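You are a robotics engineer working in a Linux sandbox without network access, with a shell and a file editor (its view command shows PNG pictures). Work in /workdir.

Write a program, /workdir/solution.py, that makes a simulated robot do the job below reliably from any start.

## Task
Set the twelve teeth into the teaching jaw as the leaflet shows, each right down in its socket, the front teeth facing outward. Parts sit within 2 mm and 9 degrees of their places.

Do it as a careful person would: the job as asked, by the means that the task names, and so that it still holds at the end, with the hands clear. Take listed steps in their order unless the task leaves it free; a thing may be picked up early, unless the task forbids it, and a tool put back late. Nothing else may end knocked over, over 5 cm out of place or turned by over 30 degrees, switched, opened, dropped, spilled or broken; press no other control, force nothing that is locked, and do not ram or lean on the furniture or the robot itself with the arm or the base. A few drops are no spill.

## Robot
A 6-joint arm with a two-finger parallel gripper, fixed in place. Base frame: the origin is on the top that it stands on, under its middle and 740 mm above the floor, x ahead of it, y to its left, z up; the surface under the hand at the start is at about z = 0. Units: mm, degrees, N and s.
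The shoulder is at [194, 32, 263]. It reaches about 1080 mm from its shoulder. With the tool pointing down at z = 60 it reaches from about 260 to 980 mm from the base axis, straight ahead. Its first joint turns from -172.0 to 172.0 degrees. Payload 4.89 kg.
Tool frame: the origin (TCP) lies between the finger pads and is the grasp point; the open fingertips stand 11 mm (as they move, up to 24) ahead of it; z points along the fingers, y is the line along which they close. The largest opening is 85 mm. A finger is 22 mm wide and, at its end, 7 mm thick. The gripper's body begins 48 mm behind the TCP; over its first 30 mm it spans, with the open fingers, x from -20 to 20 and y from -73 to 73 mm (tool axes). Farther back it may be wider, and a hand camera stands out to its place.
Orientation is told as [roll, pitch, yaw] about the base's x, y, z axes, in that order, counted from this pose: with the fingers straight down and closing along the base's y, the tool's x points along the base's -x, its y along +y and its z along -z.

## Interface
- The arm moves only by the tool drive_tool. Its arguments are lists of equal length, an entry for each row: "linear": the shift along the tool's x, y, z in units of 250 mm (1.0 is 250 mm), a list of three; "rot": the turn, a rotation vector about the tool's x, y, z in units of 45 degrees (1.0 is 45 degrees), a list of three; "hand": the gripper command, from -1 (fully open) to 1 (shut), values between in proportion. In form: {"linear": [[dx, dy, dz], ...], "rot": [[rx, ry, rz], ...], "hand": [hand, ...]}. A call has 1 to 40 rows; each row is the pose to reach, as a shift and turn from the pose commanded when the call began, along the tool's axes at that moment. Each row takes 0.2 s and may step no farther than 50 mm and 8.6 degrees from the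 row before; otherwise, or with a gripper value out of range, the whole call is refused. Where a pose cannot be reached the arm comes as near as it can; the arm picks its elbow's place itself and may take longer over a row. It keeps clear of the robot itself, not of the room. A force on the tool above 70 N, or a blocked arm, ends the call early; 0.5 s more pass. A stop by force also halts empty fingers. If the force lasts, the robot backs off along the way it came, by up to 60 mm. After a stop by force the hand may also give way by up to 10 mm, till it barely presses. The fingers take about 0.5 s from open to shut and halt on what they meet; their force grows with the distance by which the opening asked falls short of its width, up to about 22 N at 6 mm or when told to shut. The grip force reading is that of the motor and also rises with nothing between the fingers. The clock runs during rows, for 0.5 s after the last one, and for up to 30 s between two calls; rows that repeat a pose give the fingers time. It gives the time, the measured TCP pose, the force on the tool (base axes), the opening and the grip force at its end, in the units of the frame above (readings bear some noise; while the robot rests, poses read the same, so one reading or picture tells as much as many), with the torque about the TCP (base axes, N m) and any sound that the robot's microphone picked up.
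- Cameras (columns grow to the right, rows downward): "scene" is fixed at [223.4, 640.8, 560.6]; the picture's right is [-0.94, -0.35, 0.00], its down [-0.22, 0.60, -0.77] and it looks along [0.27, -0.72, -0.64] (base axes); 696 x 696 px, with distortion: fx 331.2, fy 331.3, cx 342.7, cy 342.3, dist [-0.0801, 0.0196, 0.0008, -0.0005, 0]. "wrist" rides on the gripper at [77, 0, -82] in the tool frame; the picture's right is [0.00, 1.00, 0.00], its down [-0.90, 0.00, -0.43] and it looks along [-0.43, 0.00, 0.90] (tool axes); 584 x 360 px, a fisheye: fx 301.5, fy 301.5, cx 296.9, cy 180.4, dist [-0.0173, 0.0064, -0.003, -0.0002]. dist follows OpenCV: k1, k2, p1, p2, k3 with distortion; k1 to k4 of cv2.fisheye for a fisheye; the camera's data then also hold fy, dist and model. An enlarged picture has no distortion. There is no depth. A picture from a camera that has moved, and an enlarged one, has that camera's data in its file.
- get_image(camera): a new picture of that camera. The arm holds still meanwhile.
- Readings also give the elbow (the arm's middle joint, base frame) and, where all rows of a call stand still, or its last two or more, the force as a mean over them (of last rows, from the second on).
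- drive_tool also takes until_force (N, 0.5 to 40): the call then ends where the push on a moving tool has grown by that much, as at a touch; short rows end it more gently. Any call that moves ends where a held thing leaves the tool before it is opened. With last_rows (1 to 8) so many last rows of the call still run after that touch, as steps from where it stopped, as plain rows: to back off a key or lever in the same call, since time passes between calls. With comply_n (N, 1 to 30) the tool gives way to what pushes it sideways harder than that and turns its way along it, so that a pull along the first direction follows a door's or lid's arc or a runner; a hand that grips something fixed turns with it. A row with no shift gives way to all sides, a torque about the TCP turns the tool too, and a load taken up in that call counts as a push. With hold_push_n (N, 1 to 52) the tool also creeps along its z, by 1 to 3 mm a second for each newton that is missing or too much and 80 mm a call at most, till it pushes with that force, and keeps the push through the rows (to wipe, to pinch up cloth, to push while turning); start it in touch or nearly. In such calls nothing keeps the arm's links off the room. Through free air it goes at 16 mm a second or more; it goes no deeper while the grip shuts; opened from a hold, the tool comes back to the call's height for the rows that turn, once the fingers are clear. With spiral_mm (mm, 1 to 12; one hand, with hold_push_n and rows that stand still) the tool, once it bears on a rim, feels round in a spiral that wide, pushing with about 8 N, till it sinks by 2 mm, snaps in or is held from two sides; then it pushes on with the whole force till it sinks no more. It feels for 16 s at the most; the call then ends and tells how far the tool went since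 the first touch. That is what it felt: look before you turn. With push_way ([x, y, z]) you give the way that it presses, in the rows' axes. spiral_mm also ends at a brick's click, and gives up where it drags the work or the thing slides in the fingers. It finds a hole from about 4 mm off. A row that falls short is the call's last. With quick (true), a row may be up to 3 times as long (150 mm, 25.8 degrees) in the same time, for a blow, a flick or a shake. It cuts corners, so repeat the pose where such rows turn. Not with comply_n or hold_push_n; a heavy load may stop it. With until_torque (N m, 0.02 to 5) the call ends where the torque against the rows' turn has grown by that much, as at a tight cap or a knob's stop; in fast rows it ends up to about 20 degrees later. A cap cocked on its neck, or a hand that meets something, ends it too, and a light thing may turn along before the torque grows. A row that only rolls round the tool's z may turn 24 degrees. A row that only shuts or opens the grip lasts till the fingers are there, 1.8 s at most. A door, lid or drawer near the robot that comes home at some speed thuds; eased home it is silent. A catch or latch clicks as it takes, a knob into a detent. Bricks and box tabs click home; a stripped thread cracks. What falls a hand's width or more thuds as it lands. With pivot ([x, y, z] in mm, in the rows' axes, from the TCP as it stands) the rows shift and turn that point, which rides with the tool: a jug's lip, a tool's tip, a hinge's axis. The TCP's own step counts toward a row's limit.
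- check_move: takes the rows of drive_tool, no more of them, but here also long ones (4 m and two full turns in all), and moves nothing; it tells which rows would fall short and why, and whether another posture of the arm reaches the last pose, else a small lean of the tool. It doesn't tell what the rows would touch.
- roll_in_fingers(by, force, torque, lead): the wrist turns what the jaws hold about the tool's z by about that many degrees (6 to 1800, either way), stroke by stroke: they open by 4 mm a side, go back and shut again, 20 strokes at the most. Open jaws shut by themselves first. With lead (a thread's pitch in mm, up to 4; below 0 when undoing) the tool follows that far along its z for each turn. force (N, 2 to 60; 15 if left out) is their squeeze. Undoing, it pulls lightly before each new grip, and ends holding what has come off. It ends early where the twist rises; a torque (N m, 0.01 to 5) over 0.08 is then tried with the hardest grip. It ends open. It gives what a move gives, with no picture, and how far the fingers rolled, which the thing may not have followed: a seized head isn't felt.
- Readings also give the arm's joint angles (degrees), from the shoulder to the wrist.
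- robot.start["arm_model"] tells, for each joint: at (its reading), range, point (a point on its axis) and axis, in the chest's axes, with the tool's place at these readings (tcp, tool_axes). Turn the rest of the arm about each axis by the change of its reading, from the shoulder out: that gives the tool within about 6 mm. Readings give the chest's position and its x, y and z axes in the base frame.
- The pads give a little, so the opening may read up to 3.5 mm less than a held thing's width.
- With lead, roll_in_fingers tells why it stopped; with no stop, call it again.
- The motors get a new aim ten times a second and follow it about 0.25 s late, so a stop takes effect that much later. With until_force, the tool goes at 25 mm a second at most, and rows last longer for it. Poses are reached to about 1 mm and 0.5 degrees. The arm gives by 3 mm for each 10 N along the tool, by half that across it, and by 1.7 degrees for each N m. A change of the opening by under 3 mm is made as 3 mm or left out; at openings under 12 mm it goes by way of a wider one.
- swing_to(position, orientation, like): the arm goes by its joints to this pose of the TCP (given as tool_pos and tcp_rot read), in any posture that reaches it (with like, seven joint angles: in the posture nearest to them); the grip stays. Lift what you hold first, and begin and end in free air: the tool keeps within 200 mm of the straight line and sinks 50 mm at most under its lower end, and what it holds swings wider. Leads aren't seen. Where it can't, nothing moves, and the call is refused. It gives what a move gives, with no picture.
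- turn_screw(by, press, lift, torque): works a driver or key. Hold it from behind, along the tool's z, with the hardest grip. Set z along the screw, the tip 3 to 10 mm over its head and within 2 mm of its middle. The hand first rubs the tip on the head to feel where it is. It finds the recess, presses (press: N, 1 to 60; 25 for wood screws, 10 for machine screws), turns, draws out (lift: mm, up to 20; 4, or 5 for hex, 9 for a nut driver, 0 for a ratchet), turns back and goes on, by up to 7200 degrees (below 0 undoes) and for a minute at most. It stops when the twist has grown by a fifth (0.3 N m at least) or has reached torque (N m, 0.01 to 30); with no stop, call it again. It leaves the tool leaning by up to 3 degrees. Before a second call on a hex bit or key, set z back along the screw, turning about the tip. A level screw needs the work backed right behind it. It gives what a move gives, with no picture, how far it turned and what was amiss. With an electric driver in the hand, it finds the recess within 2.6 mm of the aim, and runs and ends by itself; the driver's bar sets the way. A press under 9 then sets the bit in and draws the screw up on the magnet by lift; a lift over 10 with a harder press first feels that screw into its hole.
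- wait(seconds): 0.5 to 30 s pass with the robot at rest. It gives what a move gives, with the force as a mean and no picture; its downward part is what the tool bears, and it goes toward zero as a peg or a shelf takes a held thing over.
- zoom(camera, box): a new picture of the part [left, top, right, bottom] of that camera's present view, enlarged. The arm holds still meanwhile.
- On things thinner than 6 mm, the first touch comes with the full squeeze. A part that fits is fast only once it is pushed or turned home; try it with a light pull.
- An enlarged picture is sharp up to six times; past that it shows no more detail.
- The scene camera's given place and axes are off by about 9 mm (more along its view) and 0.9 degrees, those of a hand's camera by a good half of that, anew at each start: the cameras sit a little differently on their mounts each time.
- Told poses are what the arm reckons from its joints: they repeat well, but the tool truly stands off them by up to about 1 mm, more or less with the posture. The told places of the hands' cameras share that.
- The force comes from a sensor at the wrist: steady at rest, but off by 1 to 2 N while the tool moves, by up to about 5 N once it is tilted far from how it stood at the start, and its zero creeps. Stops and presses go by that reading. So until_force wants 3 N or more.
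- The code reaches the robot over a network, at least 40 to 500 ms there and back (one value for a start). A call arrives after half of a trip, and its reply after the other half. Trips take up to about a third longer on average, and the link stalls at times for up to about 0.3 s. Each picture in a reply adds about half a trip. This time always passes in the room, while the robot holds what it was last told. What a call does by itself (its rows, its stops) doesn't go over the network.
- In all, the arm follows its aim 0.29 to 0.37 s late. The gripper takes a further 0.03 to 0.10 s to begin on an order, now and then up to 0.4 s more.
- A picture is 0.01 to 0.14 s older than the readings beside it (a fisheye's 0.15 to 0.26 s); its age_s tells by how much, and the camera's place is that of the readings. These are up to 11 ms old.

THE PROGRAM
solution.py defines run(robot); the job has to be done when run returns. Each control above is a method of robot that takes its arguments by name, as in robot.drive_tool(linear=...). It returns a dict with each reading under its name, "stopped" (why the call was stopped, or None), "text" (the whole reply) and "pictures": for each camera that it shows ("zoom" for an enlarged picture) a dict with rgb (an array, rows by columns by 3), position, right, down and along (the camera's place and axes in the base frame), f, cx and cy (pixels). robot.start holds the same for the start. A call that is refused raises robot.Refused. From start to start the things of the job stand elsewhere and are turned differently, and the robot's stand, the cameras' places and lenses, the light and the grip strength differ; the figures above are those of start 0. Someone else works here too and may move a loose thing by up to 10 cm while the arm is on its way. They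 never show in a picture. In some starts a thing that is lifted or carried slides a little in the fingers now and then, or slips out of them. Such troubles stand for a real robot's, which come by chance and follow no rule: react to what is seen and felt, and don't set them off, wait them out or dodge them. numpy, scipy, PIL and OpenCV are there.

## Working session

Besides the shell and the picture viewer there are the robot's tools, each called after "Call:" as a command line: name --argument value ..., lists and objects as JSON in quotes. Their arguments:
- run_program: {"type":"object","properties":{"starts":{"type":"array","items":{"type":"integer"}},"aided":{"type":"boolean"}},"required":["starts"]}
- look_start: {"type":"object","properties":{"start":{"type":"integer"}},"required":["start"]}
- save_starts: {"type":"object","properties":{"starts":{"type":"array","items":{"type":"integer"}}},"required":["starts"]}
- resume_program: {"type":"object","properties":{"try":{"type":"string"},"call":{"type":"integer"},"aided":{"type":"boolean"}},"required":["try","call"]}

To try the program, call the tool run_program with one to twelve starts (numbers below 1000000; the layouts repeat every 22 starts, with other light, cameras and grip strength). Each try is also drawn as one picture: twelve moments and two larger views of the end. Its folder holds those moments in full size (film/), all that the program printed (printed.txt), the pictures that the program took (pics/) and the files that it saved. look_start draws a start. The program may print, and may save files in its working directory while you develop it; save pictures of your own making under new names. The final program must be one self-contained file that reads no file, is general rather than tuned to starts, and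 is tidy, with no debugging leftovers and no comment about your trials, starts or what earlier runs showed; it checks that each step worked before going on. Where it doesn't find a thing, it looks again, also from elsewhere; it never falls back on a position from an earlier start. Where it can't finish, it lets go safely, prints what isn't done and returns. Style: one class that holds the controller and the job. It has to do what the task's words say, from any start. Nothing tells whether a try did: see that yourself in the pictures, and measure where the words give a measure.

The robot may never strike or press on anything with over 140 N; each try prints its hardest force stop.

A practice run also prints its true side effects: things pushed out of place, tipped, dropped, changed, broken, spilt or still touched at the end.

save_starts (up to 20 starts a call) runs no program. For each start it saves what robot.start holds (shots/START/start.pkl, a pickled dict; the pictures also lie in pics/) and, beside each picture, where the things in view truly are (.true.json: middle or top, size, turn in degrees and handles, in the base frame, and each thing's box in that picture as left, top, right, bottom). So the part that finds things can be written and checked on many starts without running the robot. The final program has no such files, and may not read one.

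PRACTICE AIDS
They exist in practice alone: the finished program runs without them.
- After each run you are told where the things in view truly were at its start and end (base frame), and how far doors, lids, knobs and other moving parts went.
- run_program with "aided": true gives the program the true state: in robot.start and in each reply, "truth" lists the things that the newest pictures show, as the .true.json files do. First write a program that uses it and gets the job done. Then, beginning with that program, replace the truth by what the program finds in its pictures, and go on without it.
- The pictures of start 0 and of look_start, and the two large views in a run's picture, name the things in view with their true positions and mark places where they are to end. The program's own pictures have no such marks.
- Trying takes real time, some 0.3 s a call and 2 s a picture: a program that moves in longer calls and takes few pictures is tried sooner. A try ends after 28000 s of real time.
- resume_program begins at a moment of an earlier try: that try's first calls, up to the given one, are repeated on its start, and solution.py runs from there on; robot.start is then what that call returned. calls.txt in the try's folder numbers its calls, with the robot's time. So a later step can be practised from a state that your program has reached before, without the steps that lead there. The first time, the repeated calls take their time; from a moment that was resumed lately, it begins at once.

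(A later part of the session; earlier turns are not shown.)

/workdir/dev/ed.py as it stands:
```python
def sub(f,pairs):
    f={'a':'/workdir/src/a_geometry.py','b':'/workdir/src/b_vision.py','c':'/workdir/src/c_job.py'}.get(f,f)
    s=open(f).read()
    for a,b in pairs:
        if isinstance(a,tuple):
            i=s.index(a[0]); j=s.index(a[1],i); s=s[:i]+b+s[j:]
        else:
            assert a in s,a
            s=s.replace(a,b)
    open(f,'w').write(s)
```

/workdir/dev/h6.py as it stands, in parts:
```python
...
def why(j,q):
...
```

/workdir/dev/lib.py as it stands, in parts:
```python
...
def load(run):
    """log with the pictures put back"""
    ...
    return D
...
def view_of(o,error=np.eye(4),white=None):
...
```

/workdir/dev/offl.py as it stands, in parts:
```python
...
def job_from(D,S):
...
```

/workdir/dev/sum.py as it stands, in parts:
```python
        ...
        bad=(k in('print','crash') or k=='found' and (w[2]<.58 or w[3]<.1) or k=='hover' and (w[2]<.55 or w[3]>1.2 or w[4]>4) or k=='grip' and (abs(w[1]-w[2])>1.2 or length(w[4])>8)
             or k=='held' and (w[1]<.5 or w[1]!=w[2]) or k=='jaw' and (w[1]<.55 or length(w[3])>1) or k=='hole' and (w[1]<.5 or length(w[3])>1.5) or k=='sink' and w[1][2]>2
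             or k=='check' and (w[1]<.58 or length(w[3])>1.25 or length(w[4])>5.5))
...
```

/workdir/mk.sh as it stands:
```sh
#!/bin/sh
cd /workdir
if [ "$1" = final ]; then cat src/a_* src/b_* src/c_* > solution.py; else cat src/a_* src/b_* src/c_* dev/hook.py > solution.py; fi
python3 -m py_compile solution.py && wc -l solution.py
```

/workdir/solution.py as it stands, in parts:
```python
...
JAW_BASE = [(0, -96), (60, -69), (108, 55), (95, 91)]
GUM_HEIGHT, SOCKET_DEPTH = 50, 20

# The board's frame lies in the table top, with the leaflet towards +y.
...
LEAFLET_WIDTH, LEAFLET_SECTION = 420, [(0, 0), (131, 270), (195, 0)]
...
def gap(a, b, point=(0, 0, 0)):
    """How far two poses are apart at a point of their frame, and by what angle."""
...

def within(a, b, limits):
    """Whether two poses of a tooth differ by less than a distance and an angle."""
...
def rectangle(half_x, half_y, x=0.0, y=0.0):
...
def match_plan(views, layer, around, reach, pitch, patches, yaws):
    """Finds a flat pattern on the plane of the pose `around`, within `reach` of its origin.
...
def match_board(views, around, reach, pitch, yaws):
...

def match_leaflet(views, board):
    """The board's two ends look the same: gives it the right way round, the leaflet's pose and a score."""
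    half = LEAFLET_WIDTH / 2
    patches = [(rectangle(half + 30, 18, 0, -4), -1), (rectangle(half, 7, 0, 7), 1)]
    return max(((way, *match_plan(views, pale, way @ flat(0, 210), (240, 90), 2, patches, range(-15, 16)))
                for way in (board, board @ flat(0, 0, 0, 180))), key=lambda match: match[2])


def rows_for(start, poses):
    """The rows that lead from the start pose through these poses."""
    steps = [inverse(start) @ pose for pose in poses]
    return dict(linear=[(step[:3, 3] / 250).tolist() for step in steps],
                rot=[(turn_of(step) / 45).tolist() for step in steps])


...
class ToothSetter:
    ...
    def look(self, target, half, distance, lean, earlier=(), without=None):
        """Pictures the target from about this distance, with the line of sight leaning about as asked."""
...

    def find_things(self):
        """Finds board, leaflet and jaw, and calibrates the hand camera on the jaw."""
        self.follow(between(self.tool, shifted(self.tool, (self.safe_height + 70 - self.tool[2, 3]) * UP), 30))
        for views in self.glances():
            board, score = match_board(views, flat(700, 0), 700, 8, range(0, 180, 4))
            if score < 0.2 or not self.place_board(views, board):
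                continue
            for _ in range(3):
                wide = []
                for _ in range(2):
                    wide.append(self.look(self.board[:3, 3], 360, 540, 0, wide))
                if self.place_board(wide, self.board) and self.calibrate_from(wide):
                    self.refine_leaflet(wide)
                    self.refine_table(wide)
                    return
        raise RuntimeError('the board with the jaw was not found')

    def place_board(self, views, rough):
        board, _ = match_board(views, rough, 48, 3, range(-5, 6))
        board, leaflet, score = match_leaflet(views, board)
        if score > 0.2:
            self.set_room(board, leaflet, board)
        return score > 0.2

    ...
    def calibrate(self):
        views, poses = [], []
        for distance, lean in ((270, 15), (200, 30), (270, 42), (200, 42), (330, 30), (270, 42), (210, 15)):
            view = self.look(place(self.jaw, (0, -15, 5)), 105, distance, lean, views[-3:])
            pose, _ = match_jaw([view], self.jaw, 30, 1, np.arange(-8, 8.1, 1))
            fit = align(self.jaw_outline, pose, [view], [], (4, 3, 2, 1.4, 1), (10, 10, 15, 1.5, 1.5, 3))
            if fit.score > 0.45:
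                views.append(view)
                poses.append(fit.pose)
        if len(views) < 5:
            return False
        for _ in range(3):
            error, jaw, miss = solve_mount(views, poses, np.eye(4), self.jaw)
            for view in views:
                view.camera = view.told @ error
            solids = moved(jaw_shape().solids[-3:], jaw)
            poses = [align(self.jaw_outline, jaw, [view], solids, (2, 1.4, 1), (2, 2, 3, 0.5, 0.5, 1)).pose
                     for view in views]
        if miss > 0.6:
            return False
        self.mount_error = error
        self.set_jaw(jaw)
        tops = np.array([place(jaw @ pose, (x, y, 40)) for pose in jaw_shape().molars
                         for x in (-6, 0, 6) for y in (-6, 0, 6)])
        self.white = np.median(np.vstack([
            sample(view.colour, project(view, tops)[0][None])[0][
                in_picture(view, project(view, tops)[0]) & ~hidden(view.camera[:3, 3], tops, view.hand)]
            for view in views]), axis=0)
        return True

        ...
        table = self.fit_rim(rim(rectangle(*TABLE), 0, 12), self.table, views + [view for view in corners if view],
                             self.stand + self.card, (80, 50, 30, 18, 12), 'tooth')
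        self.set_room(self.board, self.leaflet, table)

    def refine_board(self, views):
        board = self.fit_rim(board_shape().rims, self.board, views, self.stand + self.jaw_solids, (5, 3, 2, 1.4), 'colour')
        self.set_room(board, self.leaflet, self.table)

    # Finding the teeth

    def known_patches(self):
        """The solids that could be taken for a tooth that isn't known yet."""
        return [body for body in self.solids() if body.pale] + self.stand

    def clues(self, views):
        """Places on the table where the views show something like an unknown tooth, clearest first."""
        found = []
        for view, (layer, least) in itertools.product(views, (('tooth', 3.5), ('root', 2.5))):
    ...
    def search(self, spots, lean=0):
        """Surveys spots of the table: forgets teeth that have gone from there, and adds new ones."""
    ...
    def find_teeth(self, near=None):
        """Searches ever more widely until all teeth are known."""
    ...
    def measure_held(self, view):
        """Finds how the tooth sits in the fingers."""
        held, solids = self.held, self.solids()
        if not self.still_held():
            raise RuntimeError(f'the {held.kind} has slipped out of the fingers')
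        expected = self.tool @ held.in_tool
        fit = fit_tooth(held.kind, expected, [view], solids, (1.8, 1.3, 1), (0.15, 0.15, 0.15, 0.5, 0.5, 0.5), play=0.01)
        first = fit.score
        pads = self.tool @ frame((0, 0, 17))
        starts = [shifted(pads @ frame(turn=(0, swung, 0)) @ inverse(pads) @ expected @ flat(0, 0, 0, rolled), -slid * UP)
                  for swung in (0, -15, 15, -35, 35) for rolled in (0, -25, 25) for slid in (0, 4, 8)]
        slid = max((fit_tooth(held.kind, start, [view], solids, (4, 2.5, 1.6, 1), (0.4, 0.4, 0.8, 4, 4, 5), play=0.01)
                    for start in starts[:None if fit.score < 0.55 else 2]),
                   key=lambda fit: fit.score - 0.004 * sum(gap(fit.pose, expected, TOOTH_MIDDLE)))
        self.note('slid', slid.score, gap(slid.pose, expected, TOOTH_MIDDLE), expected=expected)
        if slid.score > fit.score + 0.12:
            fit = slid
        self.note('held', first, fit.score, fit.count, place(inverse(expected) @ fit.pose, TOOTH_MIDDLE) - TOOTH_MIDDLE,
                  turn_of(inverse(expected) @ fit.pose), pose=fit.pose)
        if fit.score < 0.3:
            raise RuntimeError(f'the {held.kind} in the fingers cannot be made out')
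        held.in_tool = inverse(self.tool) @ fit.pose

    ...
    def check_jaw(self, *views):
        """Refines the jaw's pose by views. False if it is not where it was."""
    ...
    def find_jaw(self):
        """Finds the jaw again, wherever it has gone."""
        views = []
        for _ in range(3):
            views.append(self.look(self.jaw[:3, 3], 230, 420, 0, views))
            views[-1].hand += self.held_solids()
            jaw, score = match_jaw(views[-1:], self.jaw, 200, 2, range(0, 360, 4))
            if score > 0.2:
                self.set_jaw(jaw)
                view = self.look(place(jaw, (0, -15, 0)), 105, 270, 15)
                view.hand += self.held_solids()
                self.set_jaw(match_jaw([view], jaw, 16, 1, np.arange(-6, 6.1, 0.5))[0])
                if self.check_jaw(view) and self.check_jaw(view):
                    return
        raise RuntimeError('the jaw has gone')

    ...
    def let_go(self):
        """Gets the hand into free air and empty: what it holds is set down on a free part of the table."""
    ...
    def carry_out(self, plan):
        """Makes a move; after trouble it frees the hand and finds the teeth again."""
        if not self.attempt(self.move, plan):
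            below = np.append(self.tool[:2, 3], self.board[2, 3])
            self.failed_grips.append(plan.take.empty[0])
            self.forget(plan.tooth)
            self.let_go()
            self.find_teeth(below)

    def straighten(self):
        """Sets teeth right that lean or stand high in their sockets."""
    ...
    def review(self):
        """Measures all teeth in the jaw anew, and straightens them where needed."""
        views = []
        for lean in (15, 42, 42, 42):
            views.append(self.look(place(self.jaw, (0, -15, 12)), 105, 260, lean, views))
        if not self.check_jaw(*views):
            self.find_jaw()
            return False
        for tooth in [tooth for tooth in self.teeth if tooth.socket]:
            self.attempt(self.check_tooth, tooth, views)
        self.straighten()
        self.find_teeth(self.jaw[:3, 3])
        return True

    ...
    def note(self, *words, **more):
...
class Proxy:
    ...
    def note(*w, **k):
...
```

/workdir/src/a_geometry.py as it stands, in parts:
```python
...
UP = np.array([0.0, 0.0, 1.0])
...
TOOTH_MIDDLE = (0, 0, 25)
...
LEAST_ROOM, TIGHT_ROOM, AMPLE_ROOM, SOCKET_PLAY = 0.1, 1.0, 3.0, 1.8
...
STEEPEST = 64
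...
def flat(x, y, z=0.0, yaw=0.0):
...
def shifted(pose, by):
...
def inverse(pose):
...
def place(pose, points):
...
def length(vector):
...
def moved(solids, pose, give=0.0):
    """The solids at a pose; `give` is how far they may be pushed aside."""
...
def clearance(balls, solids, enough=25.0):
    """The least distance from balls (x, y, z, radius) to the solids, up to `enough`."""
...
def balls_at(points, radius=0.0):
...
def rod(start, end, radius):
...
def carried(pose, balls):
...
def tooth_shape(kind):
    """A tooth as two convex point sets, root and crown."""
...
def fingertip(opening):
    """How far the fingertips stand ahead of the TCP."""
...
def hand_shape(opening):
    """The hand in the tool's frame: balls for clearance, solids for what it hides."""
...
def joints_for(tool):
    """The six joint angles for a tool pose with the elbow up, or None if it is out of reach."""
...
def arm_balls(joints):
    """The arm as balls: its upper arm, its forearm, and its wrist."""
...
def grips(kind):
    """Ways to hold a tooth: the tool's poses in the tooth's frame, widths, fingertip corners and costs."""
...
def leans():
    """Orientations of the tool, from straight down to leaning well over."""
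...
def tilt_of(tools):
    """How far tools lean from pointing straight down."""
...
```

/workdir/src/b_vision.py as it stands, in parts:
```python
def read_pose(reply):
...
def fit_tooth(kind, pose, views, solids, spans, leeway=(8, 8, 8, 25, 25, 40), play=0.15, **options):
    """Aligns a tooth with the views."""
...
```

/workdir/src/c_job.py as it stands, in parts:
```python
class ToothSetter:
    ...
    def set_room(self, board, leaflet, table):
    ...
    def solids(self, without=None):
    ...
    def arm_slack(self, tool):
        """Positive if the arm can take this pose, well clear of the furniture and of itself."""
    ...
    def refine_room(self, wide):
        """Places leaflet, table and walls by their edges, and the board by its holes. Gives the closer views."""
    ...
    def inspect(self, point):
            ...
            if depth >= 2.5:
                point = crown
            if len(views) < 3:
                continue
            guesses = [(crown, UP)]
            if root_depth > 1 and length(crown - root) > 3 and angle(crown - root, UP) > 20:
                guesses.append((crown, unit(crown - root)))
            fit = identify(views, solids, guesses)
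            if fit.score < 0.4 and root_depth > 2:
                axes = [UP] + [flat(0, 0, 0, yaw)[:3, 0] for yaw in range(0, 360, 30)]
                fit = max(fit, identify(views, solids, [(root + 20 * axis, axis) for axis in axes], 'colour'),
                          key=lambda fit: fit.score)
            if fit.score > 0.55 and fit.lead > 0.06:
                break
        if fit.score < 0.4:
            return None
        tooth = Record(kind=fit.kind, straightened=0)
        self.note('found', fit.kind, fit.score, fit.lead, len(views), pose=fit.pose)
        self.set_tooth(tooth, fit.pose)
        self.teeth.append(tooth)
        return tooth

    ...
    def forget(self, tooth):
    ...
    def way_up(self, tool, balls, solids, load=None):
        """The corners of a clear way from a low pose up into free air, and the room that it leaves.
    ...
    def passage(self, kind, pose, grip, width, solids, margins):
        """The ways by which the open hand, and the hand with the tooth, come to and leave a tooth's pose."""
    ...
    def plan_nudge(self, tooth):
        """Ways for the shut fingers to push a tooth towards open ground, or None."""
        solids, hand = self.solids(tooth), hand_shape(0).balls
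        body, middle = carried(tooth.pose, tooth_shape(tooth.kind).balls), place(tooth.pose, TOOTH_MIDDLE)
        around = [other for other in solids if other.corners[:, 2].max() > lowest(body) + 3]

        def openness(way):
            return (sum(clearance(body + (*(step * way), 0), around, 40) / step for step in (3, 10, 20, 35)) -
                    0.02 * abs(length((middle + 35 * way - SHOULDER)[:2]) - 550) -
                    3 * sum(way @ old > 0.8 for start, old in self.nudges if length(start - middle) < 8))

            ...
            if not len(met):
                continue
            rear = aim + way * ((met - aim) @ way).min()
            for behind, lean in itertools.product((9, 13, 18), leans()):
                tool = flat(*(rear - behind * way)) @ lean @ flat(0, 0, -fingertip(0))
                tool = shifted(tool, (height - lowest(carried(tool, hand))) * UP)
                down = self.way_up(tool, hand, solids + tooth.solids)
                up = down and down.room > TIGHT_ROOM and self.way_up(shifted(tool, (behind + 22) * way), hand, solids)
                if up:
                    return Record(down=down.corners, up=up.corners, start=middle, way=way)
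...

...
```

View /workdir/m1.png

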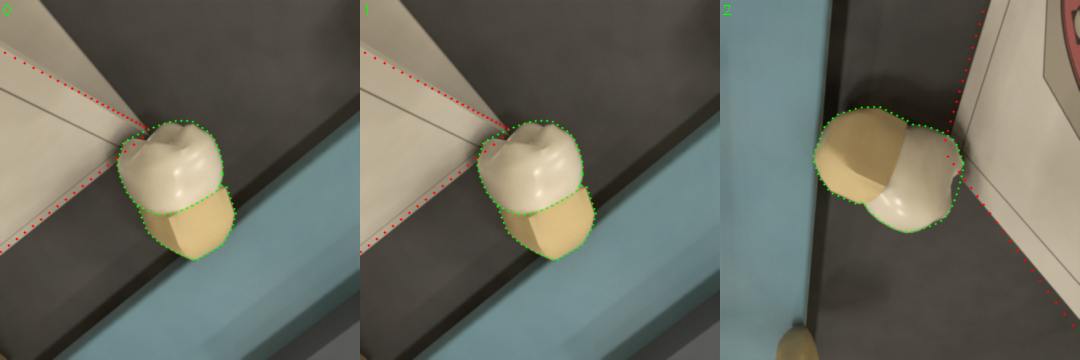

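```bash
cd /workdir && python3 - <<'E'
exec(open('/workdir/dev/h6.py').read().split("\nif __name__")[0])
D=load('025_start45'); j=job_from(D,D['scenes'][0]); S=load('026_start45')['state']; j.set_room(j.board,S['leaflet'],S['table'])
near=lambda x,y: min(j.teeth,key=lambda t:length(place(t.pose,TOOTH_MIDDLE)[:2]-(x,y)))
t=near(238,-407)
o=grips(t.kind); T=t.pose@o.poses; sol=j.solids(t)
u=np.flatnonzero((tilt_of(T)<STEEPEST)&(place(t.pose,o.tips)[...,2].min(1)-j.board[2,3]>LEAST_ROOM))
ok=[a for a in u if min(clearance(carried(T[a],hand_shape(round(o.widths[a]+5)).balls),sol),j.arm_slack(T[a])+3)>.1]
print(len(ok),sum(bool(j.passage(t.kind,t.pose,o.poses[a],o.widths[a],sol,(13,8,5))) for a in ok))
for a in ok[::max(1,len(ok)//5)]:
    j.reading=dict(opening=o.widths[a]+5); print(o.widths[a].round(),tilt_of(T[a]).round()); why(j,T[a]); why(j,shifted(T[a],95*UP))
print(j.stand[0].corners[:2])
for r in ('025_start45','025_start58','024_start28'):
    D=load(r); print(r,min(clearance(arm_balls(joints_for(read_pose(o)))[0],j.stand[:1],99) for n,k,o in D['log'][3:] if 'tool_pos' in o))
E
```

```text
118 0
30.0 37.0
[ 225. -410.   35.] [-94.  49. 152. 235.  76.  36.] j9 self 62 109 upper [99, 99, 99, 99] furn [46, 64, 24, 99, 76, 92, 99, 99, 99, 99] low -89 hand [99, 99, 79, 99, 25, 12, 1, 99, 99, 1]
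[ 225. -410.  130.] [-94.  21. 155. 210.  76.  36.] j6 self 36 111 upper [99, 99, 99, 99] furn [41, 64, 99, 99, 99, 99, 99, 99, 99, 99] low 6 hand [99, 99, 99, 99, 98, 85, 96, 99, 99, 43]
30.0 32.0
[ 229. -403.   34.] [ -98.   42.  152.  217.   68. -151.] j9 self 58 118 upper [99, 99, 99, 99] furn [37, 74, 46, 99, 81, 97, 99, 99, 99, 99] low -90 hand [99, 99, 87, 99, 26, 5, 0, 99, 99, 9]
[ 229. -403.  129.] [ -98.   14.  153.  191.   68. -151.] j8 self 46 118 upper [99, 99, 99, 99] furn [37, 79, 99, 99, 99, 99, 99, 99, 99, 99] low 5 hand [99, 99, 99, 99, 89, 83, 95, 99, 99, 51]
34.0 22.0
[ 239. -405.   30.] [-75.  34. 140. 189. 106.  43.] j21 self 133 77 upper [99, 99, 99, 99] furn [99, 99, 83, 99, 88, 99, 99, 99, 99, 89] low -86 hand [99, 99, 99, 99, 36, 6, 4, 99, 99, 0]
[ 239. -405.  125.] [-75.  15. 139. 170. 106.  43.] j22 self 135 77 upper [99, 99, 99, 99] furn [91, 99, 99, 99, 99, 99, 99, 99, 99, 99] low 9 hand [99, 99, 99, 99, 91, 88, 99, 99, 99, 42]
32.0 16.0
[ 231. -409.   34.] [ -94.   26.  137.  163.   74. -155.] j17 self 145 113 upper [99, 99, 99, 99] furn [41, 99, 99, 99, 99, 99, 99, 99, 99, 46] low -86 hand [99, 99, 99, 99, 50, 6, 4, 99, 99, 5]
[ 231. -409.  129.] [ -94.   10.  135.  144.   74. -155.] j17 self 156 113 upper [99, 99, 99, 99] furn [55, 99, 99, 99, 99, 99, 99, 99, 99, 84] low 9 hand [99, 99, 99, 99, 90, 88, 99, 99, 99, 32]
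32.0 15.0
[ 232. -409.   33.] [-91.  28. 142. 179.  78.  30.] j19 self 119 108 upper [99, 99, 99, 99] furn [54, 99, 99, 99, 99, 99, 99, 99, 99, 62] low -86 hand [99, 99, 99, 99, 44, 8, 4, 99, 99, 3]
[ 232. -409.  128.] [-91.   9. 140. 158.  78.  30.] j21 self 130 108 upper [99, 99, 99, 99] furn [63, 99, 99, 99, 99, 99, 99, 99, 99, 99] low 9 hand [99, 99, 99, 99, 90, 87, 99, 99, 99, 44]
43.0 2.0
[ 233. -402.   36.] [-84.  26. 135. 162.  92. -53.] j26 self 156 82 upper [99, 99, 99, 99] furn [73, 99, 99, 99, 99, 99, 99, 99, 99, 57] low -76 hand [99, 99, 99, 99, 29, 2, 14, 99, 99, 1]
[ 233. -402.  131.] [-84.  10. 132. 144.  92. -53.] j29 self 167 82 upper [99, 99, 99, 99] furn [83, 99, 99, 99, 99, 99, 99, 99, 99, 99] low 19 hand [99, 99, 99, 99, 88, 97, 99, 99, 99, 37]
[[ -54. -160.  100.]
 [ -54. -160. 1200.]]
025_start45 99.0
025_start58 99.0
024_start28 9.397099870066683
```

```bash
cd /workdir && python3 - <<'E'
exec(open('/workdir/dev/h6.py').read().split("\nif __name__")[0])
D=load('025_start45'); j=job_from(D,D['scenes'][0]); S=load('026_start45')['state']; j.set_room(j.board,S['leaflet'],S['table'])
near=lambda x,y: min(j.teeth,key=lambda t:length(place(t.pose,TOOTH_MIDDLE)[:2]-(x,y)))
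t=near(238,-407); print([(x.kind,place(x.pose,TOOTH_MIDDLE).round()) for x in j.teeth if x.kind=='molar'])
o=grips(t.kind); T=t.pose@o.poses; sol=j.solids(t); sh=tooth_shape('molar')
u=np.flatnonzero((tilt_of(T)<STEEPEST)&(place(t.pose,o.tips)[...,2].min(1)-j.board[2,3]>LEAST_ROOM))
ok=[a for a in u if min(clearance(carried(T[a],hand_shape(round(o.widths[a]+5)).balls),sol),j.arm_slack(T[a])+3)>.1]
for a in ok[::max(1,len(ok)//5)]:
    w=o.widths[a]; b=hand_shape(round(w)).balls
    print(bool(j.way_up(T[a],b,sol)),bool(j.way_up(T[a],b,sol,carried(inverse(o.poses[a]),sh.balls))),bool(j.way_up(T[a],hand_shape(round(w+5)).balls,sol)),bool(j.way_up(T[a],hand_shape(round(w+5)).balls,sol+moved(sh.solids,t.pose,1))),clearance(carried(T[a],b),sol))
print([round(clearance(carried(shifted(t.pose,23*UP),sh.balls),[s]),1) for s in sol])
E
```

```text
[('molar', array([ 561., -150.,   25.])), ('molar', array([ 236., -410.,   17.])), ('molar', array([ 235., -409.,   17.]))]
False False False False -1.6165642462746064
False False True True -1.6240181242576455
False False True True -1.4187236679800321
False False True True -1.9185035874023129
False False True True -1.77589925241017
False False True True -0.5506123180971372
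[25.0, 25.0, 25.0, 25.0, 25.0, 25.0, 25.0, 25.0, 25.0, 25.0, 25.0, 25.0, 25.0, 25.0, 25.0, 25.0, 25.0, 25.0, 25.0, 25.0, np.float64(-3.2), np.float64(-9.8), 25.0, 25.0, 25.0, 25.0, 25.0, 25.0, 25.0, 25.0, 25.0, 25.0, 25.0, 25.0, 25.0, 25.0, 25.0, 25.0, 25.0, 25.0, 25.0, 25.0, 25.0, np.float64(25.0), np.float64(15.8), np.float64(23.2), np.float64(25.0), np.float64(25.0), np.float64(10.3)]
```

```bash
cd /workdir && python3 - <<'E'
exec(open('dev/ed.py').read())
sub('c',[('''        if fit.score < 0.4:
            return None
        tooth = Record''','''        if fit.score < 0.5:
            return None
        core = rod(*place(fit.pose, [(0, 0, 8), (0, 0, 36)]), 2)
        for other in [other for other in self.teeth if clearance(core, other.solids) < 0]:
            if fit_tooth(other.kind, other.pose, views, self.solids(other), (2, 1), [0.2] * 6).score > 0.5:
                return None
            self.forget(other)
        tooth = Record'''),
('if fit.score < 0.4 and root_depth > 2:','if fit.score < 0.5 and root_depth > 2:'),
('''            for behind, lean in itertools.product((9, 13, 18), leans()):
                tool = flat(*(rear - behind * way)) @ lean @ flat(0, 0, -fingertip(0))
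''','''            starts = [np.append((rear - behind * way)[:2], height + 6) for behind in (9, 13, 18)]
            starts = [start for start in starts if clearance(balls_at(start, 6), solids + tooth.solids) > TIGHT_ROOM]
            for start, lean in itertools.product(starts, leans()):
                tool = flat(*start) @ lean @ flat(0, 0, -fingertip(0))
'''),
('''                up = down and down.room > TIGHT_ROOM and self.way_up(shifted(tool, (behind + 22) * way), hand, solids)
''','''                pushed = shifted(tool, ((rear - start) @ way + 22) * way)
                up = down and down.room > TIGHT_ROOM and self.way_up(pushed, hand, solids)
''')])
E
./mk.sh
```

```text
1807 solution.py
```

Call:
run_program --starts '[45,47,54,62,63]' --aided true

```text
start 45: the program ran to its end; ended at 1126 s after 433 calls; force stops 0; side effects: none; picture: runs/027_start45/film.png
truly, at the start (base frame, mm): teaching jaw middle [427.0, -299.0, 43.0], turned 171.0 degrees; model incisor middle [804.0, -435.0, 24.0], turned -107.0 degrees; model incisor middle [697.0, -430.0, 36.0], turned 146.0 degrees; model incisor middle [744.0, -266.0, 36.0], turned -74.0 degrees; model incisor middle [644.0, -209.0, 24.0], turned -70.0 degrees; model canine middle [81.0, -292.0, 27.0], turned -122.0 degrees; model canine middle [338.0, -414.0, 27.0], turned 3.0 degrees; model premolar middle [200.0, -180.0, 34.0], turned 23.0 degrees; model premolar middle [831.0, -332.0, 22.0], turned -100.0 degrees; model premolar middle [142.0, -370.0, 34.0], turned 104.0 degrees; model premolar middle [255.0, -199.0, 34.0], turned -151.0 degrees; model molar middle [561.0, -150.0, 22.0], turned -11.0 degrees; model molar middle [238.0, -407.0, 17.0], turned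 -36.0 degrees; leaflet middle [421.0, -559.0, 133.0], turned 169.0 degrees; tooth board middle [426.0, -302.0, 14.0], turned 171.0 degrees
truly, at the end (base frame, mm): teaching jaw middle [427.0, -299.0, 43.0], turned 171.0 degrees; model incisor middle [409.0, -241.0, 54.0], turned -145.0 degrees; model incisor middle [446.0, -237.0, 54.0], turned 156.0 degrees; model incisor middle [427.0, -234.0, 54.0], turned -174.0 degrees; model incisor middle [461.0, -249.0, 54.0], turned 129.0 degrees; model canine middle [472.0, -267.0, 57.0], turned 112.0 degrees; model canine middle [393.0, -256.0, 57.0], turned -130.0 degrees; model premolar middle [479.0, -289.0, 52.0], turned -75.0 degrees; model premolar middle [484.0, -312.0, 52.0], turned -79.0 degrees; model premolar middle [368.0, -294.0, 52.0], turned 62.0 degrees; model premolar middle [380.0, -274.0, 52.0], turned -122.0 degrees; model molar middle [355.0, -321.0, 52.0], turned 66.0 degrees; model molar middle [488.0, -341.0, 52.0], turned -82.0 degrees; tooth board middle [426.0, -302.0, 14.0], turned 171.0 degrees; leaflet middle [421.0, -559.0, 133.0], turned 169.0 degrees
cpu 55 seated 12

start 47: the program ran to its end; ended at 1284 s after 490 calls; force stops 0; side effects: none; picture: runs/027_start47/film.png
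truly, at the start (base frame, mm): teaching jaw middle [204.0, -466.0, 43.0], turned -72.0 degrees; model incisor middle [168.0, -269.0, 36.0], turned -84.0 degrees; model incisor middle [401.0, -366.0, 24.0], turned 34.0 degrees; model incisor middle [352.0, -233.0, 36.0], turned 172.0 degrees; model incisor middle [337.0, -279.0, 36.0], turned 0.0 degrees; model canine middle [407.0, -705.0, 9.0], turned -72.0 degrees; model canine middle [322.0, -834.0, 27.0], turned -44.0 degrees; model premolar middle [371.0, -419.0, 34.0], turned -177.0 degrees; model premolar middle [172.0, -231.0, 34.0], turned -80.0 degrees; model premolar middle [404.0, -539.0, 22.0], turned -133.0 degrees; model premolar middle [138.0, -665.0, 8.0], turned -106.0 degrees; model molar middle [169.0, -88.0, 13.0], turned 34.0 degrees; model molar middle [395.0, -767.0, 22.0], turned 0.0 degrees; tooth board middle [263.0, -459.0, 14.0], turned -89.0 degrees
truly, at the end (base frame, mm): teaching jaw middle [204.0, -466.0, 43.0], turned -72.0 degrees; model incisor middle [160.0, -508.0, 54.0], turned -28.0 degrees; model incisor middle [146.0, -495.0, 54.0], turned -59.0 degrees; model incisor middle [140.0, -477.0, 54.0], turned -86.0 degrees; model incisor middle [144.0, -457.0, 54.0], turned -115.0 degrees; model canine middle [156.0, -440.0, 57.0], turned -131.0 degrees; model canine middle [180.0, -515.0, 57.0], turned -13.0 degrees; model premolar middle [226.0, -520.0, 52.0], turned -1.0 degrees; model premolar middle [203.0, -519.0, 52.0], turned 175.0 degrees; model premolar middle [189.0, -409.0, 52.0], turned 38.0 degrees; model premolar middle [172.0, -423.0, 52.0], turned 42.0 degrees; model molar middle [214.0, -391.0, 52.0], turned -146.0 degrees; model molar middle [256.0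, -520.0, 52.0], turned 2.0 degrees; tooth board middle [263.0, -459.0, 14.0], turned -89.0 degrees; leaflet middle [544.0, -543.0, 133.0], turned -91.0 degrees
cpu 103 seated 12

start 54: the program ran to its end; ended at 1284 s after 464 calls; force stops 0; side effects: none; picture: runs/027_start54/film.png
truly, at the start (base frame, mm): teaching jaw middle [555.0, -110.0, 43.0], turned 9.0 degrees; model incisor middle [365.0, -261.0, 24.0], turned 167.0 degrees; model incisor middle [606.0, 62.0, 24.0], turned 143.0 degrees; model incisor middle [316.0, -233.0, 36.0], turned 162.0 degrees; model incisor middle [315.0, -19.0, 24.0], turned 173.0 degrees; model canine middle [651.0, 43.0, 9.0], turned 6.0 degrees; model canine middle [782.0, -108.0, 39.0], turned 9.0 degrees; model premolar middle [823.0, -206.0, 8.0], turned 75.0 degrees; model premolar middle [249.0, -233.0, 34.0], turned -30.0 degrees; model premolar middle [660.0, 81.0, 23.0], turned 110.0 degrees; model premolar middle [822.0, 30.0, 34.0], turned 122.0 degrees; model molar middle [365.0, 22.0, 13.0], turned 37.0 degrees; model molar middle [910.0, 71.0, 22.0], turned 122.0 degrees; tooth board middle [554.0, -107.0, 14.0], turned 9.0 degrees; leaflet middle [632.0, 229.0, 133.0], turned 13.0 degrees
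truly, at the end (base frame, mm): teaching jaw middle [555.0, -110.0, 43.0], turned 9.0 degrees; model incisor middle [589.0, -160.0, 54.0], turned 52.0 degrees; model incisor middle [555.0, -174.0, 54.0], turned -5.0 degrees; model incisor middle [574.0, -172.0, 54.0], turned 22.0 degrees; model incisor middle [536.0, -168.0, 54.0], turned -35.0 degrees; model canine middle [522.0, -153.0, 57.0], turned -50.0 degrees; model canine middle [600.0, -141.0, 57.0], turned 67.0 degrees; model premolar middle [496.0, -114.0, 52.0], turned -62.0 degrees; model premolar middle [607.0, -120.0, 52.0], turned 75.0 degrees; model premolar middle [508.0, -134.0, 52.0], turned -58.0 degrees; model premolar middle [612.0, -97.0, 52.0], turned -101.0 degrees; model molar middle [483.0, -88.0, 52.0], turned -65.0 degrees; model molar middle [617.0, -68.0, 52.0], turned 82.0 degrees; tooth board middle [554.0, -107.0, 14.0], turned 9.0 degrees; leaflet middle [632.0, 229.0, 133.0], turned 13.0 degrees
cpu 396 seated 12

start 62: the program ran to its end; ended at 1238 s after 482 calls; force stops 0; side effects: none; picture: runs/027_start62/film.png
truly, at the start (base frame, mm): teaching jaw middle [143.0, 580.0, 43.0], turned 143.0 degrees; model incisor middle [-50.0, 502.0, 24.0], turned -11.0 degrees; model incisor middle [107.0, 269.0, 24.0], turned 2.0 degrees; model incisor middle [60.0, 450.0, 36.0], turned 93.0 degrees; model incisor middle [10.0, 193.0, 24.0], turned -85.0 degrees; model canine middle [113.0, 755.0, 9.0], turned 5.0 degrees; model canine middle [322.0, 574.0, 27.0], turned -62.0 degrees; model premolar middle [369.0, 720.0, 34.0], turned -60.0 degrees; model premolar middle [-150.0, 374.0, 8.0], turned -37.0 degrees; model premolar middle [285.0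, 837.0, 34.0], turned -143.0 degrees; model premolar middle [95.0, 348.0, 34.0], turned -15.0 degrees; model molar middle [-49.0, 418.0, 34.0], turned 10.0 degrees; model molar middle [192.0, 862.0, 14.0], turned -32.0 degrees; tooth board middle [136.0, 538.0, 14.0], turned 54.0 degrees
truly, at the end (base frame, mm): teaching jaw middle [143.0, 580.0, 43.0], turned 143.0 degrees; model incisor middle [174.0, 637.0, 54.0], turned 158.0 degrees; model incisor middle [190.0, 626.0, 54.0], turned 130.0 degrees; model incisor middle [197.0, 608.0, 54.0], turned 100.0 degrees; model incisor middle [155.0, 640.0, 54.0], turned -174.0 degrees; model canine middle [198.0, 587.0, 57.0], turned 85.0 degrees; model canine middle [134.0, 635.0, 57.0], turned -158.0 degrees; model premolar middle [187.0, 542.0, 52.0], turned -108.0 degrees; model premolar middle [194.0, 564.0, 52.0], turned -104.0 degrees; model premolar middle [114.0, 624.0, 52.0], turned -151.0 degrees; model premolar middle [94.0, 612.0, 52.0], turned -146.0 degrees; model molar middle [70.0, 595.0, 52.0], turned -143.0 degrees; model molar middle [177.0, 514.0, 52.0], turned -111.0 degrees; tooth board middle [136.0, 538.0, 14.0], turned 54.0 degrees; leaflet middle [-137.0, 664.0, 133.0], turned 52.0 degrees
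cpu 99 seated 12

start 63: the program ran to its end; ended at 1040 s after 404 calls; force stops 0; side effects: none; picture: runs/027_start63/film.png
truly, at the start (base frame, mm): teaching jaw middle [324.0, -475.0, 43.0], turned 100.0 degrees; model incisor middle [367.0, -846.0, 24.0], turned -173.0 degrees; model incisor middle [250.0, -688.0, 36.0], turned -168.0 degrees; model incisor middle [326.0, -816.0, 24.0], turned 101.0 degrees; model incisor middle [498.0, -686.0, 6.0], turned -82.0 degrees; model canine middle [174.0, -195.0, 39.0], turned 44.0 degrees; model canine middle [443.0, -394.0, 27.0], turned 107.0 degrees; model premolar middle [182.0, -132.0, 22.0], turned 136.0 degrees; model premolar middle [470.0, -566.0, 22.0], turned 174.0 degrees; model premolar middle [180.0, -417.0, 22.0], turned 83.0 degrees; model premolar middle [150.0, -263.0, 22.0], turned -109.0 degrees; model molar middle [455.0, -659.0, 34.0], turned -81.0 degrees; model molar middle [401.0, -178.0, 22.0], turned 128.0 degrees; tooth board middle [322.0, -475.0, 14.0], turned 100.0 degrees; leaflet middle [50.0, -570.0, 133.0], turned 104.0 degrees
truly, at the end (base frame, mm): teaching jaw middle [324.0, -475.0, 43.0], turned 100.0 degrees; model incisor middle [383.0, -492.0, 54.0], turned 57.0 degrees; model incisor middle [389.0, -473.0, 54.0], turned 87.0 degrees; model incisor middle [386.0, -454.0, 54.0], turned 113.0 degrees; model incisor middle [373.0, -439.0, 54.0], turned 143.0 degrees; model canine middle [369.0, -507.0, 57.0], turned 42.0 degrees; model canine middle [354.0, -429.0, 57.0], turned 159.0 degrees; model premolar middle [330.0, -533.0, 52.0], turned -150.0 degrees; model premolar middle [351.0, -521.0, 52.0], turned -146.0 degrees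; model premolar middle [309.0, -418.0, 52.0], turned 171.0 degrees; model premolar middle [332.0, -423.0, 52.0], turned -13.0 degrees; model molar middle [305.0, -547.0, 52.0], turned -154.0 degrees; model molar middle [281.0, -414.0, 52.0], turned 174.0 degrees; tooth board middle [322.0, -475.0, 14.0], turned 100.0 degrees; leaflet middle [50.0, -570.0, 133.0], turned 104.0 degrees
cpu 54 seated 12
```

```bash
cd /workdir && sed -i "s/or k=='held' and (w\[1\]<.5 or w\[1\]!=w\[2\])/or k=='held' and (w[2]<.55 or length(w[4])>2.5 or length(w[5])>8) or k=='rim' and w[1]<.55 or k=='nudge'/" dev/sum.py && python3 dev/sum.py 027
```

```text
== 027_start45 calls 434 found 12 plans m12 mT110 m45 p10 p46 p10 p17 p10 c27 c59 i20 i21 i22 i24
   237 held 0.22 0.64 106.00 (0.29 -0.28 2.67) (-2.20 1.94 0.88)
   own: 12 seated, worst 0.6 mm 3.0 deg; truth worst 1.1 mm tilt 0 yaw 2 jaw z 50.3
== 027_start47 calls 491 found 12 plans m12 mT156 mH73 m12 p10 p10 pT125 p35 p53 cT116 c16 ch81 c16 i20 i20 i22 i23
   82 found molar 0.64 0.07 3
   346 check 0.83 (0.83 0.83) (0.05 1.25 -0.92) (-0.73 -0.80 -4.35)
   own: 12 seated, worst 0.8 mm 1.8 deg; truth worst 1.6 mm tilt 0 yaw 1 jaw z 50.1
== 027_start54 calls 465 found 12 plans m12 mT124 mH73 m12 p10 p53 p10 p10 cT99 c16 c16 i20 i21 i23 ih60 i25
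   189 check 0.71 (0.71 0.70) (-1.09 0.91 0.89) (-0.99 -0.79 -0.17)
   own: 12 seated, worst 0.6 mm 2.2 deg; truth worst 1.3 mm tilt 0 yaw 1 jaw z 49.9
== 027_start62 calls 483 found 12 plans mT72 m12 m12 pT85 p10 p10 p10 p59 c16 cT111 ch75 c16 i32 ih62 i21 i23 i24
   464 jaw 0.77 57.00 (0.58 0.96 0.00) 0.07
   own: 12 seated, worst 0.5 mm 1.8 deg; truth worst 1.6 mm tilt 0 yaw 2 jaw z 50.6
== 027_start63 calls 405 found 12 plans m12 m12 p13 p46 p18 p10 c16 c73 ih100 i20 i21 i23 i24
   own: 12 seated, worst 0.5 mm 1.1 deg; truth worst 1.6 mm tilt 0 yaw 1 jaw z 49.9
```

```bash
cd /workdir && cat > dev/strip.py <<'E'
import ast,sys
s=sys.stdin.read(); L=s.split('\n'); drop=set()
for n in ast.walk(ast.parse(s)):
    if isinstance(n,ast.Expr) and isinstance(n.value,ast.Call) and ast.unparse(n.value.func)=='self.note': drop|=set(range(n.lineno-1,n.end_lineno))
    if isinstance(n,ast.FunctionDef) and n.name=='note': drop|=set(range(n.lineno-1,n.end_lineno+1))
sys.stdout.write('\n'.join(l for i,l in enumerate(L) if i not in drop))
E
sed -i 's|cat src/a_\* src/b_\* src/c_\* > solution.py; else|cat src/a_* src/b_* src/c_* \| python3 dev/strip.py > solution.py; else|' mk.sh && python3 - <<'E'
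exec(open('dev/ed.py').read())
sub('b',[(('def match_leaflet(views, board):','def rows_for'),'''def match_leaflet(views, around, reach, yaws):
    half = LEAFLET_WIDTH / 2
    patches = [(rectangle(half + 30, 18, 0, -4), -1), (rectangle(half, 7, 0, 7), 1)]
    return match_plan(views, pale, around, reach, 2, patches, yaws)


''')])
sub('c',[('''    def place_board(self, views, rough):
        board, _ = match_board(views, rough, 48, 3, range(-5, 6))
        board, leaflet, score = match_leaflet(views, board)
''','''    def place_board(self, views, rough):
        """The board's two ends look the same: the leaflet beside it tells which way round it lies."""
        board, _ = match_board(views, rough, 48, 3, range(-5, 6))
        board, leaflet, score = max(((way, *match_leaflet(views, way @ flat(0, 210), (240, 90), range(-15, 16)))
                                     for way in (board, board @ flat(0, 0, 0, 180))), key=lambda match: match[2])
'''),
('''                wide = []
                for _ in range(2):
                    wide.append(self.look(self.board[:3, 3], 360, 540, 0, wide))
''','''                wide = self.wide_views()
'''),
('    def find_things(self):','''    def wide_views(self):
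        first = self.look(self.board[:3, 3], 360, 540, 0)
        return [first, self.look(self.board[:3, 3], 360, 540, 0, [first])]

    def find_things(self):'''),
('flat(700, 0), 700, 8','flat(450, 0), (600, 800), 8'),
('    # Finding the teeth\n','''    def check_room(self):
        """Looks whether board, leaflet or jaw have been moved, and if so places them anew."""
        wide = self.wide_views()
        board, board_score = match_board(wide, self.board, 120, 3, range(-30, 31))
        leaflet, leaflet_score = match_leaflet(wide, self.leaflet, 110, range(-30, 31))
        if not self.check_jaw(self.look(place(self.jaw, JAW_MIDDLE), 105, 270, 15)):
            self.find_jaw()
        if min(board_score, leaflet_score) > 0.2 and not (within(board, self.board, (7, 1.5)) and
                                                          within(leaflet, self.leaflet, (20, 2.5))):
            self.set_room(board, leaflet, self.table)
            self.search(self.refine_room(wide))

    # Finding the teeth
'''),
('place(self.jaw, (0, -15, 5))','place(self.jaw, JAW_MIDDLE)'),('place(jaw, (0, -15, 0))','place(jaw, JAW_MIDDLE)'),('place(self.jaw, (0, -15, 12))','place(self.jaw, JAW_MIDDLE)'),
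('''            self.let_go()
            self.find_teeth(below)
''','''            self.let_go()
            self.check_room()
            self.find_teeth(below)
'''),
('        first = fit.score\n',''),("self.note('held', first,","self.note('held', fit.score,")])
sub('a',[('GUM_HEIGHT, SOCKET_DEPTH = 50, 20\n','JAW_MIDDLE, GUM_HEIGHT, SOCKET_DEPTH = (0, -15, 6), 50, 20\n')])
E
./mk.sh final; awk 'length>120{print FILENAME": "FNR": "length}' solution.py; python3 - <<'E'
exec(open('/workdir/dev/offl.py').read().split("if __name__")[0])
for d in sorted(glob.glob('runs/018_*')+glob.glob('runs/02[457]_*')):
    D=load(d[5:]); S=D['state']; Z=D['zooms']; v=view_of(Z[0])
    b,s=match_board([v],flat(450,0),(600,800),8,range(0,180,4))
    wide=[]
    for i,(n,k,o) in enumerate(D['log']):
        if n=='zoom' and k['camera']=='wrist' and len(wide)<2:
            w=view_of(o,S['error'],S['white']); w.hand=moved(hand_shape(85).solids,read_pose(D['log'][i-1][2])); wide.append(w)
    B,bs=match_board(wide,S['board']@flat(50,-60,0,10),120,3,range(-30,31)); L,ls=match_leaflet(wide,S['leaflet'],110,range(-30,31))
    print(d[5:],round(gap(b,S['board'])[0]),round(s,2),np.round(gap(B,S['board']),1),round(bs,2),np.round(gap(L,S['leaflet']),1),round(ls,2))
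E
```

```text
1762 solution.py
solution.py: 1152: 121
solution.py: 1482: 123
solution.py: 1509: 121
solution.py: 1511: 122
018_start12 6 0.57 [1.2 0. ] 0.62 [2. 0.] 0.92
018_start17 9 0.65 [1.2 0. ] 0.65 [0. 0.] 0.91
018_start6 17 0.61 [1.2 0. ] 0.69 [2. 0.] 0.72
024_start24 18 0.52 [1.2 0. ] 0.7 [2.8 0. ] 0.82
024_start27 15 0.6 [3.3 0. ] 0.61 [2. 0.] 0.93
024_start28 11 0.6 [1.2 0. ] 0.68 [12.2  0. ] 0.66
025_start44 15 0.48 [1.2 0. ] 0.63 [2.8 0. ] 0.88
025_start45 3 0.57 [3.4 0. ] 0.59 [24.1  0. ] 0.74
025_start47 12 0.59 [1.8 0. ] 0.63 [0. 0.] 0.92
025_start51 29 0.42 [1.8 0. ] 0.71 [2. 0.] 0.81
025_start52 18 0.56 [1.2 0. ] 0.64 [2. 0.] 0.84
025_start58 9 0.68 [1.2 0. ] 0.7 [2. 0.] 0.9
027_start45 3 0.57 [1.2 0. ] 0.59 [30.1  0. ] 0.74
027_start47 14 0.59 [1.8 0. ] 0.63 [2. 0.] 0.91
027_start54 8 0.62 [1.2 0. ] 0.64 [2.8 0. ] 0.95
027_start62 21 0.63 [3.3 0. ] 0.62 [2. 0.] 0.91
027_start63 8 0.57 [1.2 0. ] 0.64 [2. 0.] 0.91
```

```bash
cd /workdir && wc -l src/*.py solution.py && cat mk.sh && awk 'length>120{print FILENAME": "FNR": "length}' solution.py src/*.py
```

```text
   549 src/a_geometry.py
   324 src/b_vision.py
   907 src/c_job.py
  1762 solution.py
  3542 total
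#!/bin/sh
cd /workdir
if [ "$1" = final ]; then cat src/a_* src/b_* src/c_* | python3 dev/strip.py > solution.py; else cat src/a_* src/b_* src/c_* dev/hook.py > solution.py; fi
python3 -m py_compile solution.py && wc -l solution.py
solution.py: 1152: 121
solution.py: 1482: 123
solution.py: 1509: 121
solution.py: 1511: 122
src/c_job.py: 279: 121
src/c_job.py: 612: 123
src/c_job.py: 641: 121
src/c_job.py: 643: 122
src/c_job.py: 651: 124
src/c_job.py: 665: 123
src/c_job.py: 692: 126
src/c_job.py: 760: 149
src/c_job.py: 761: 122
```

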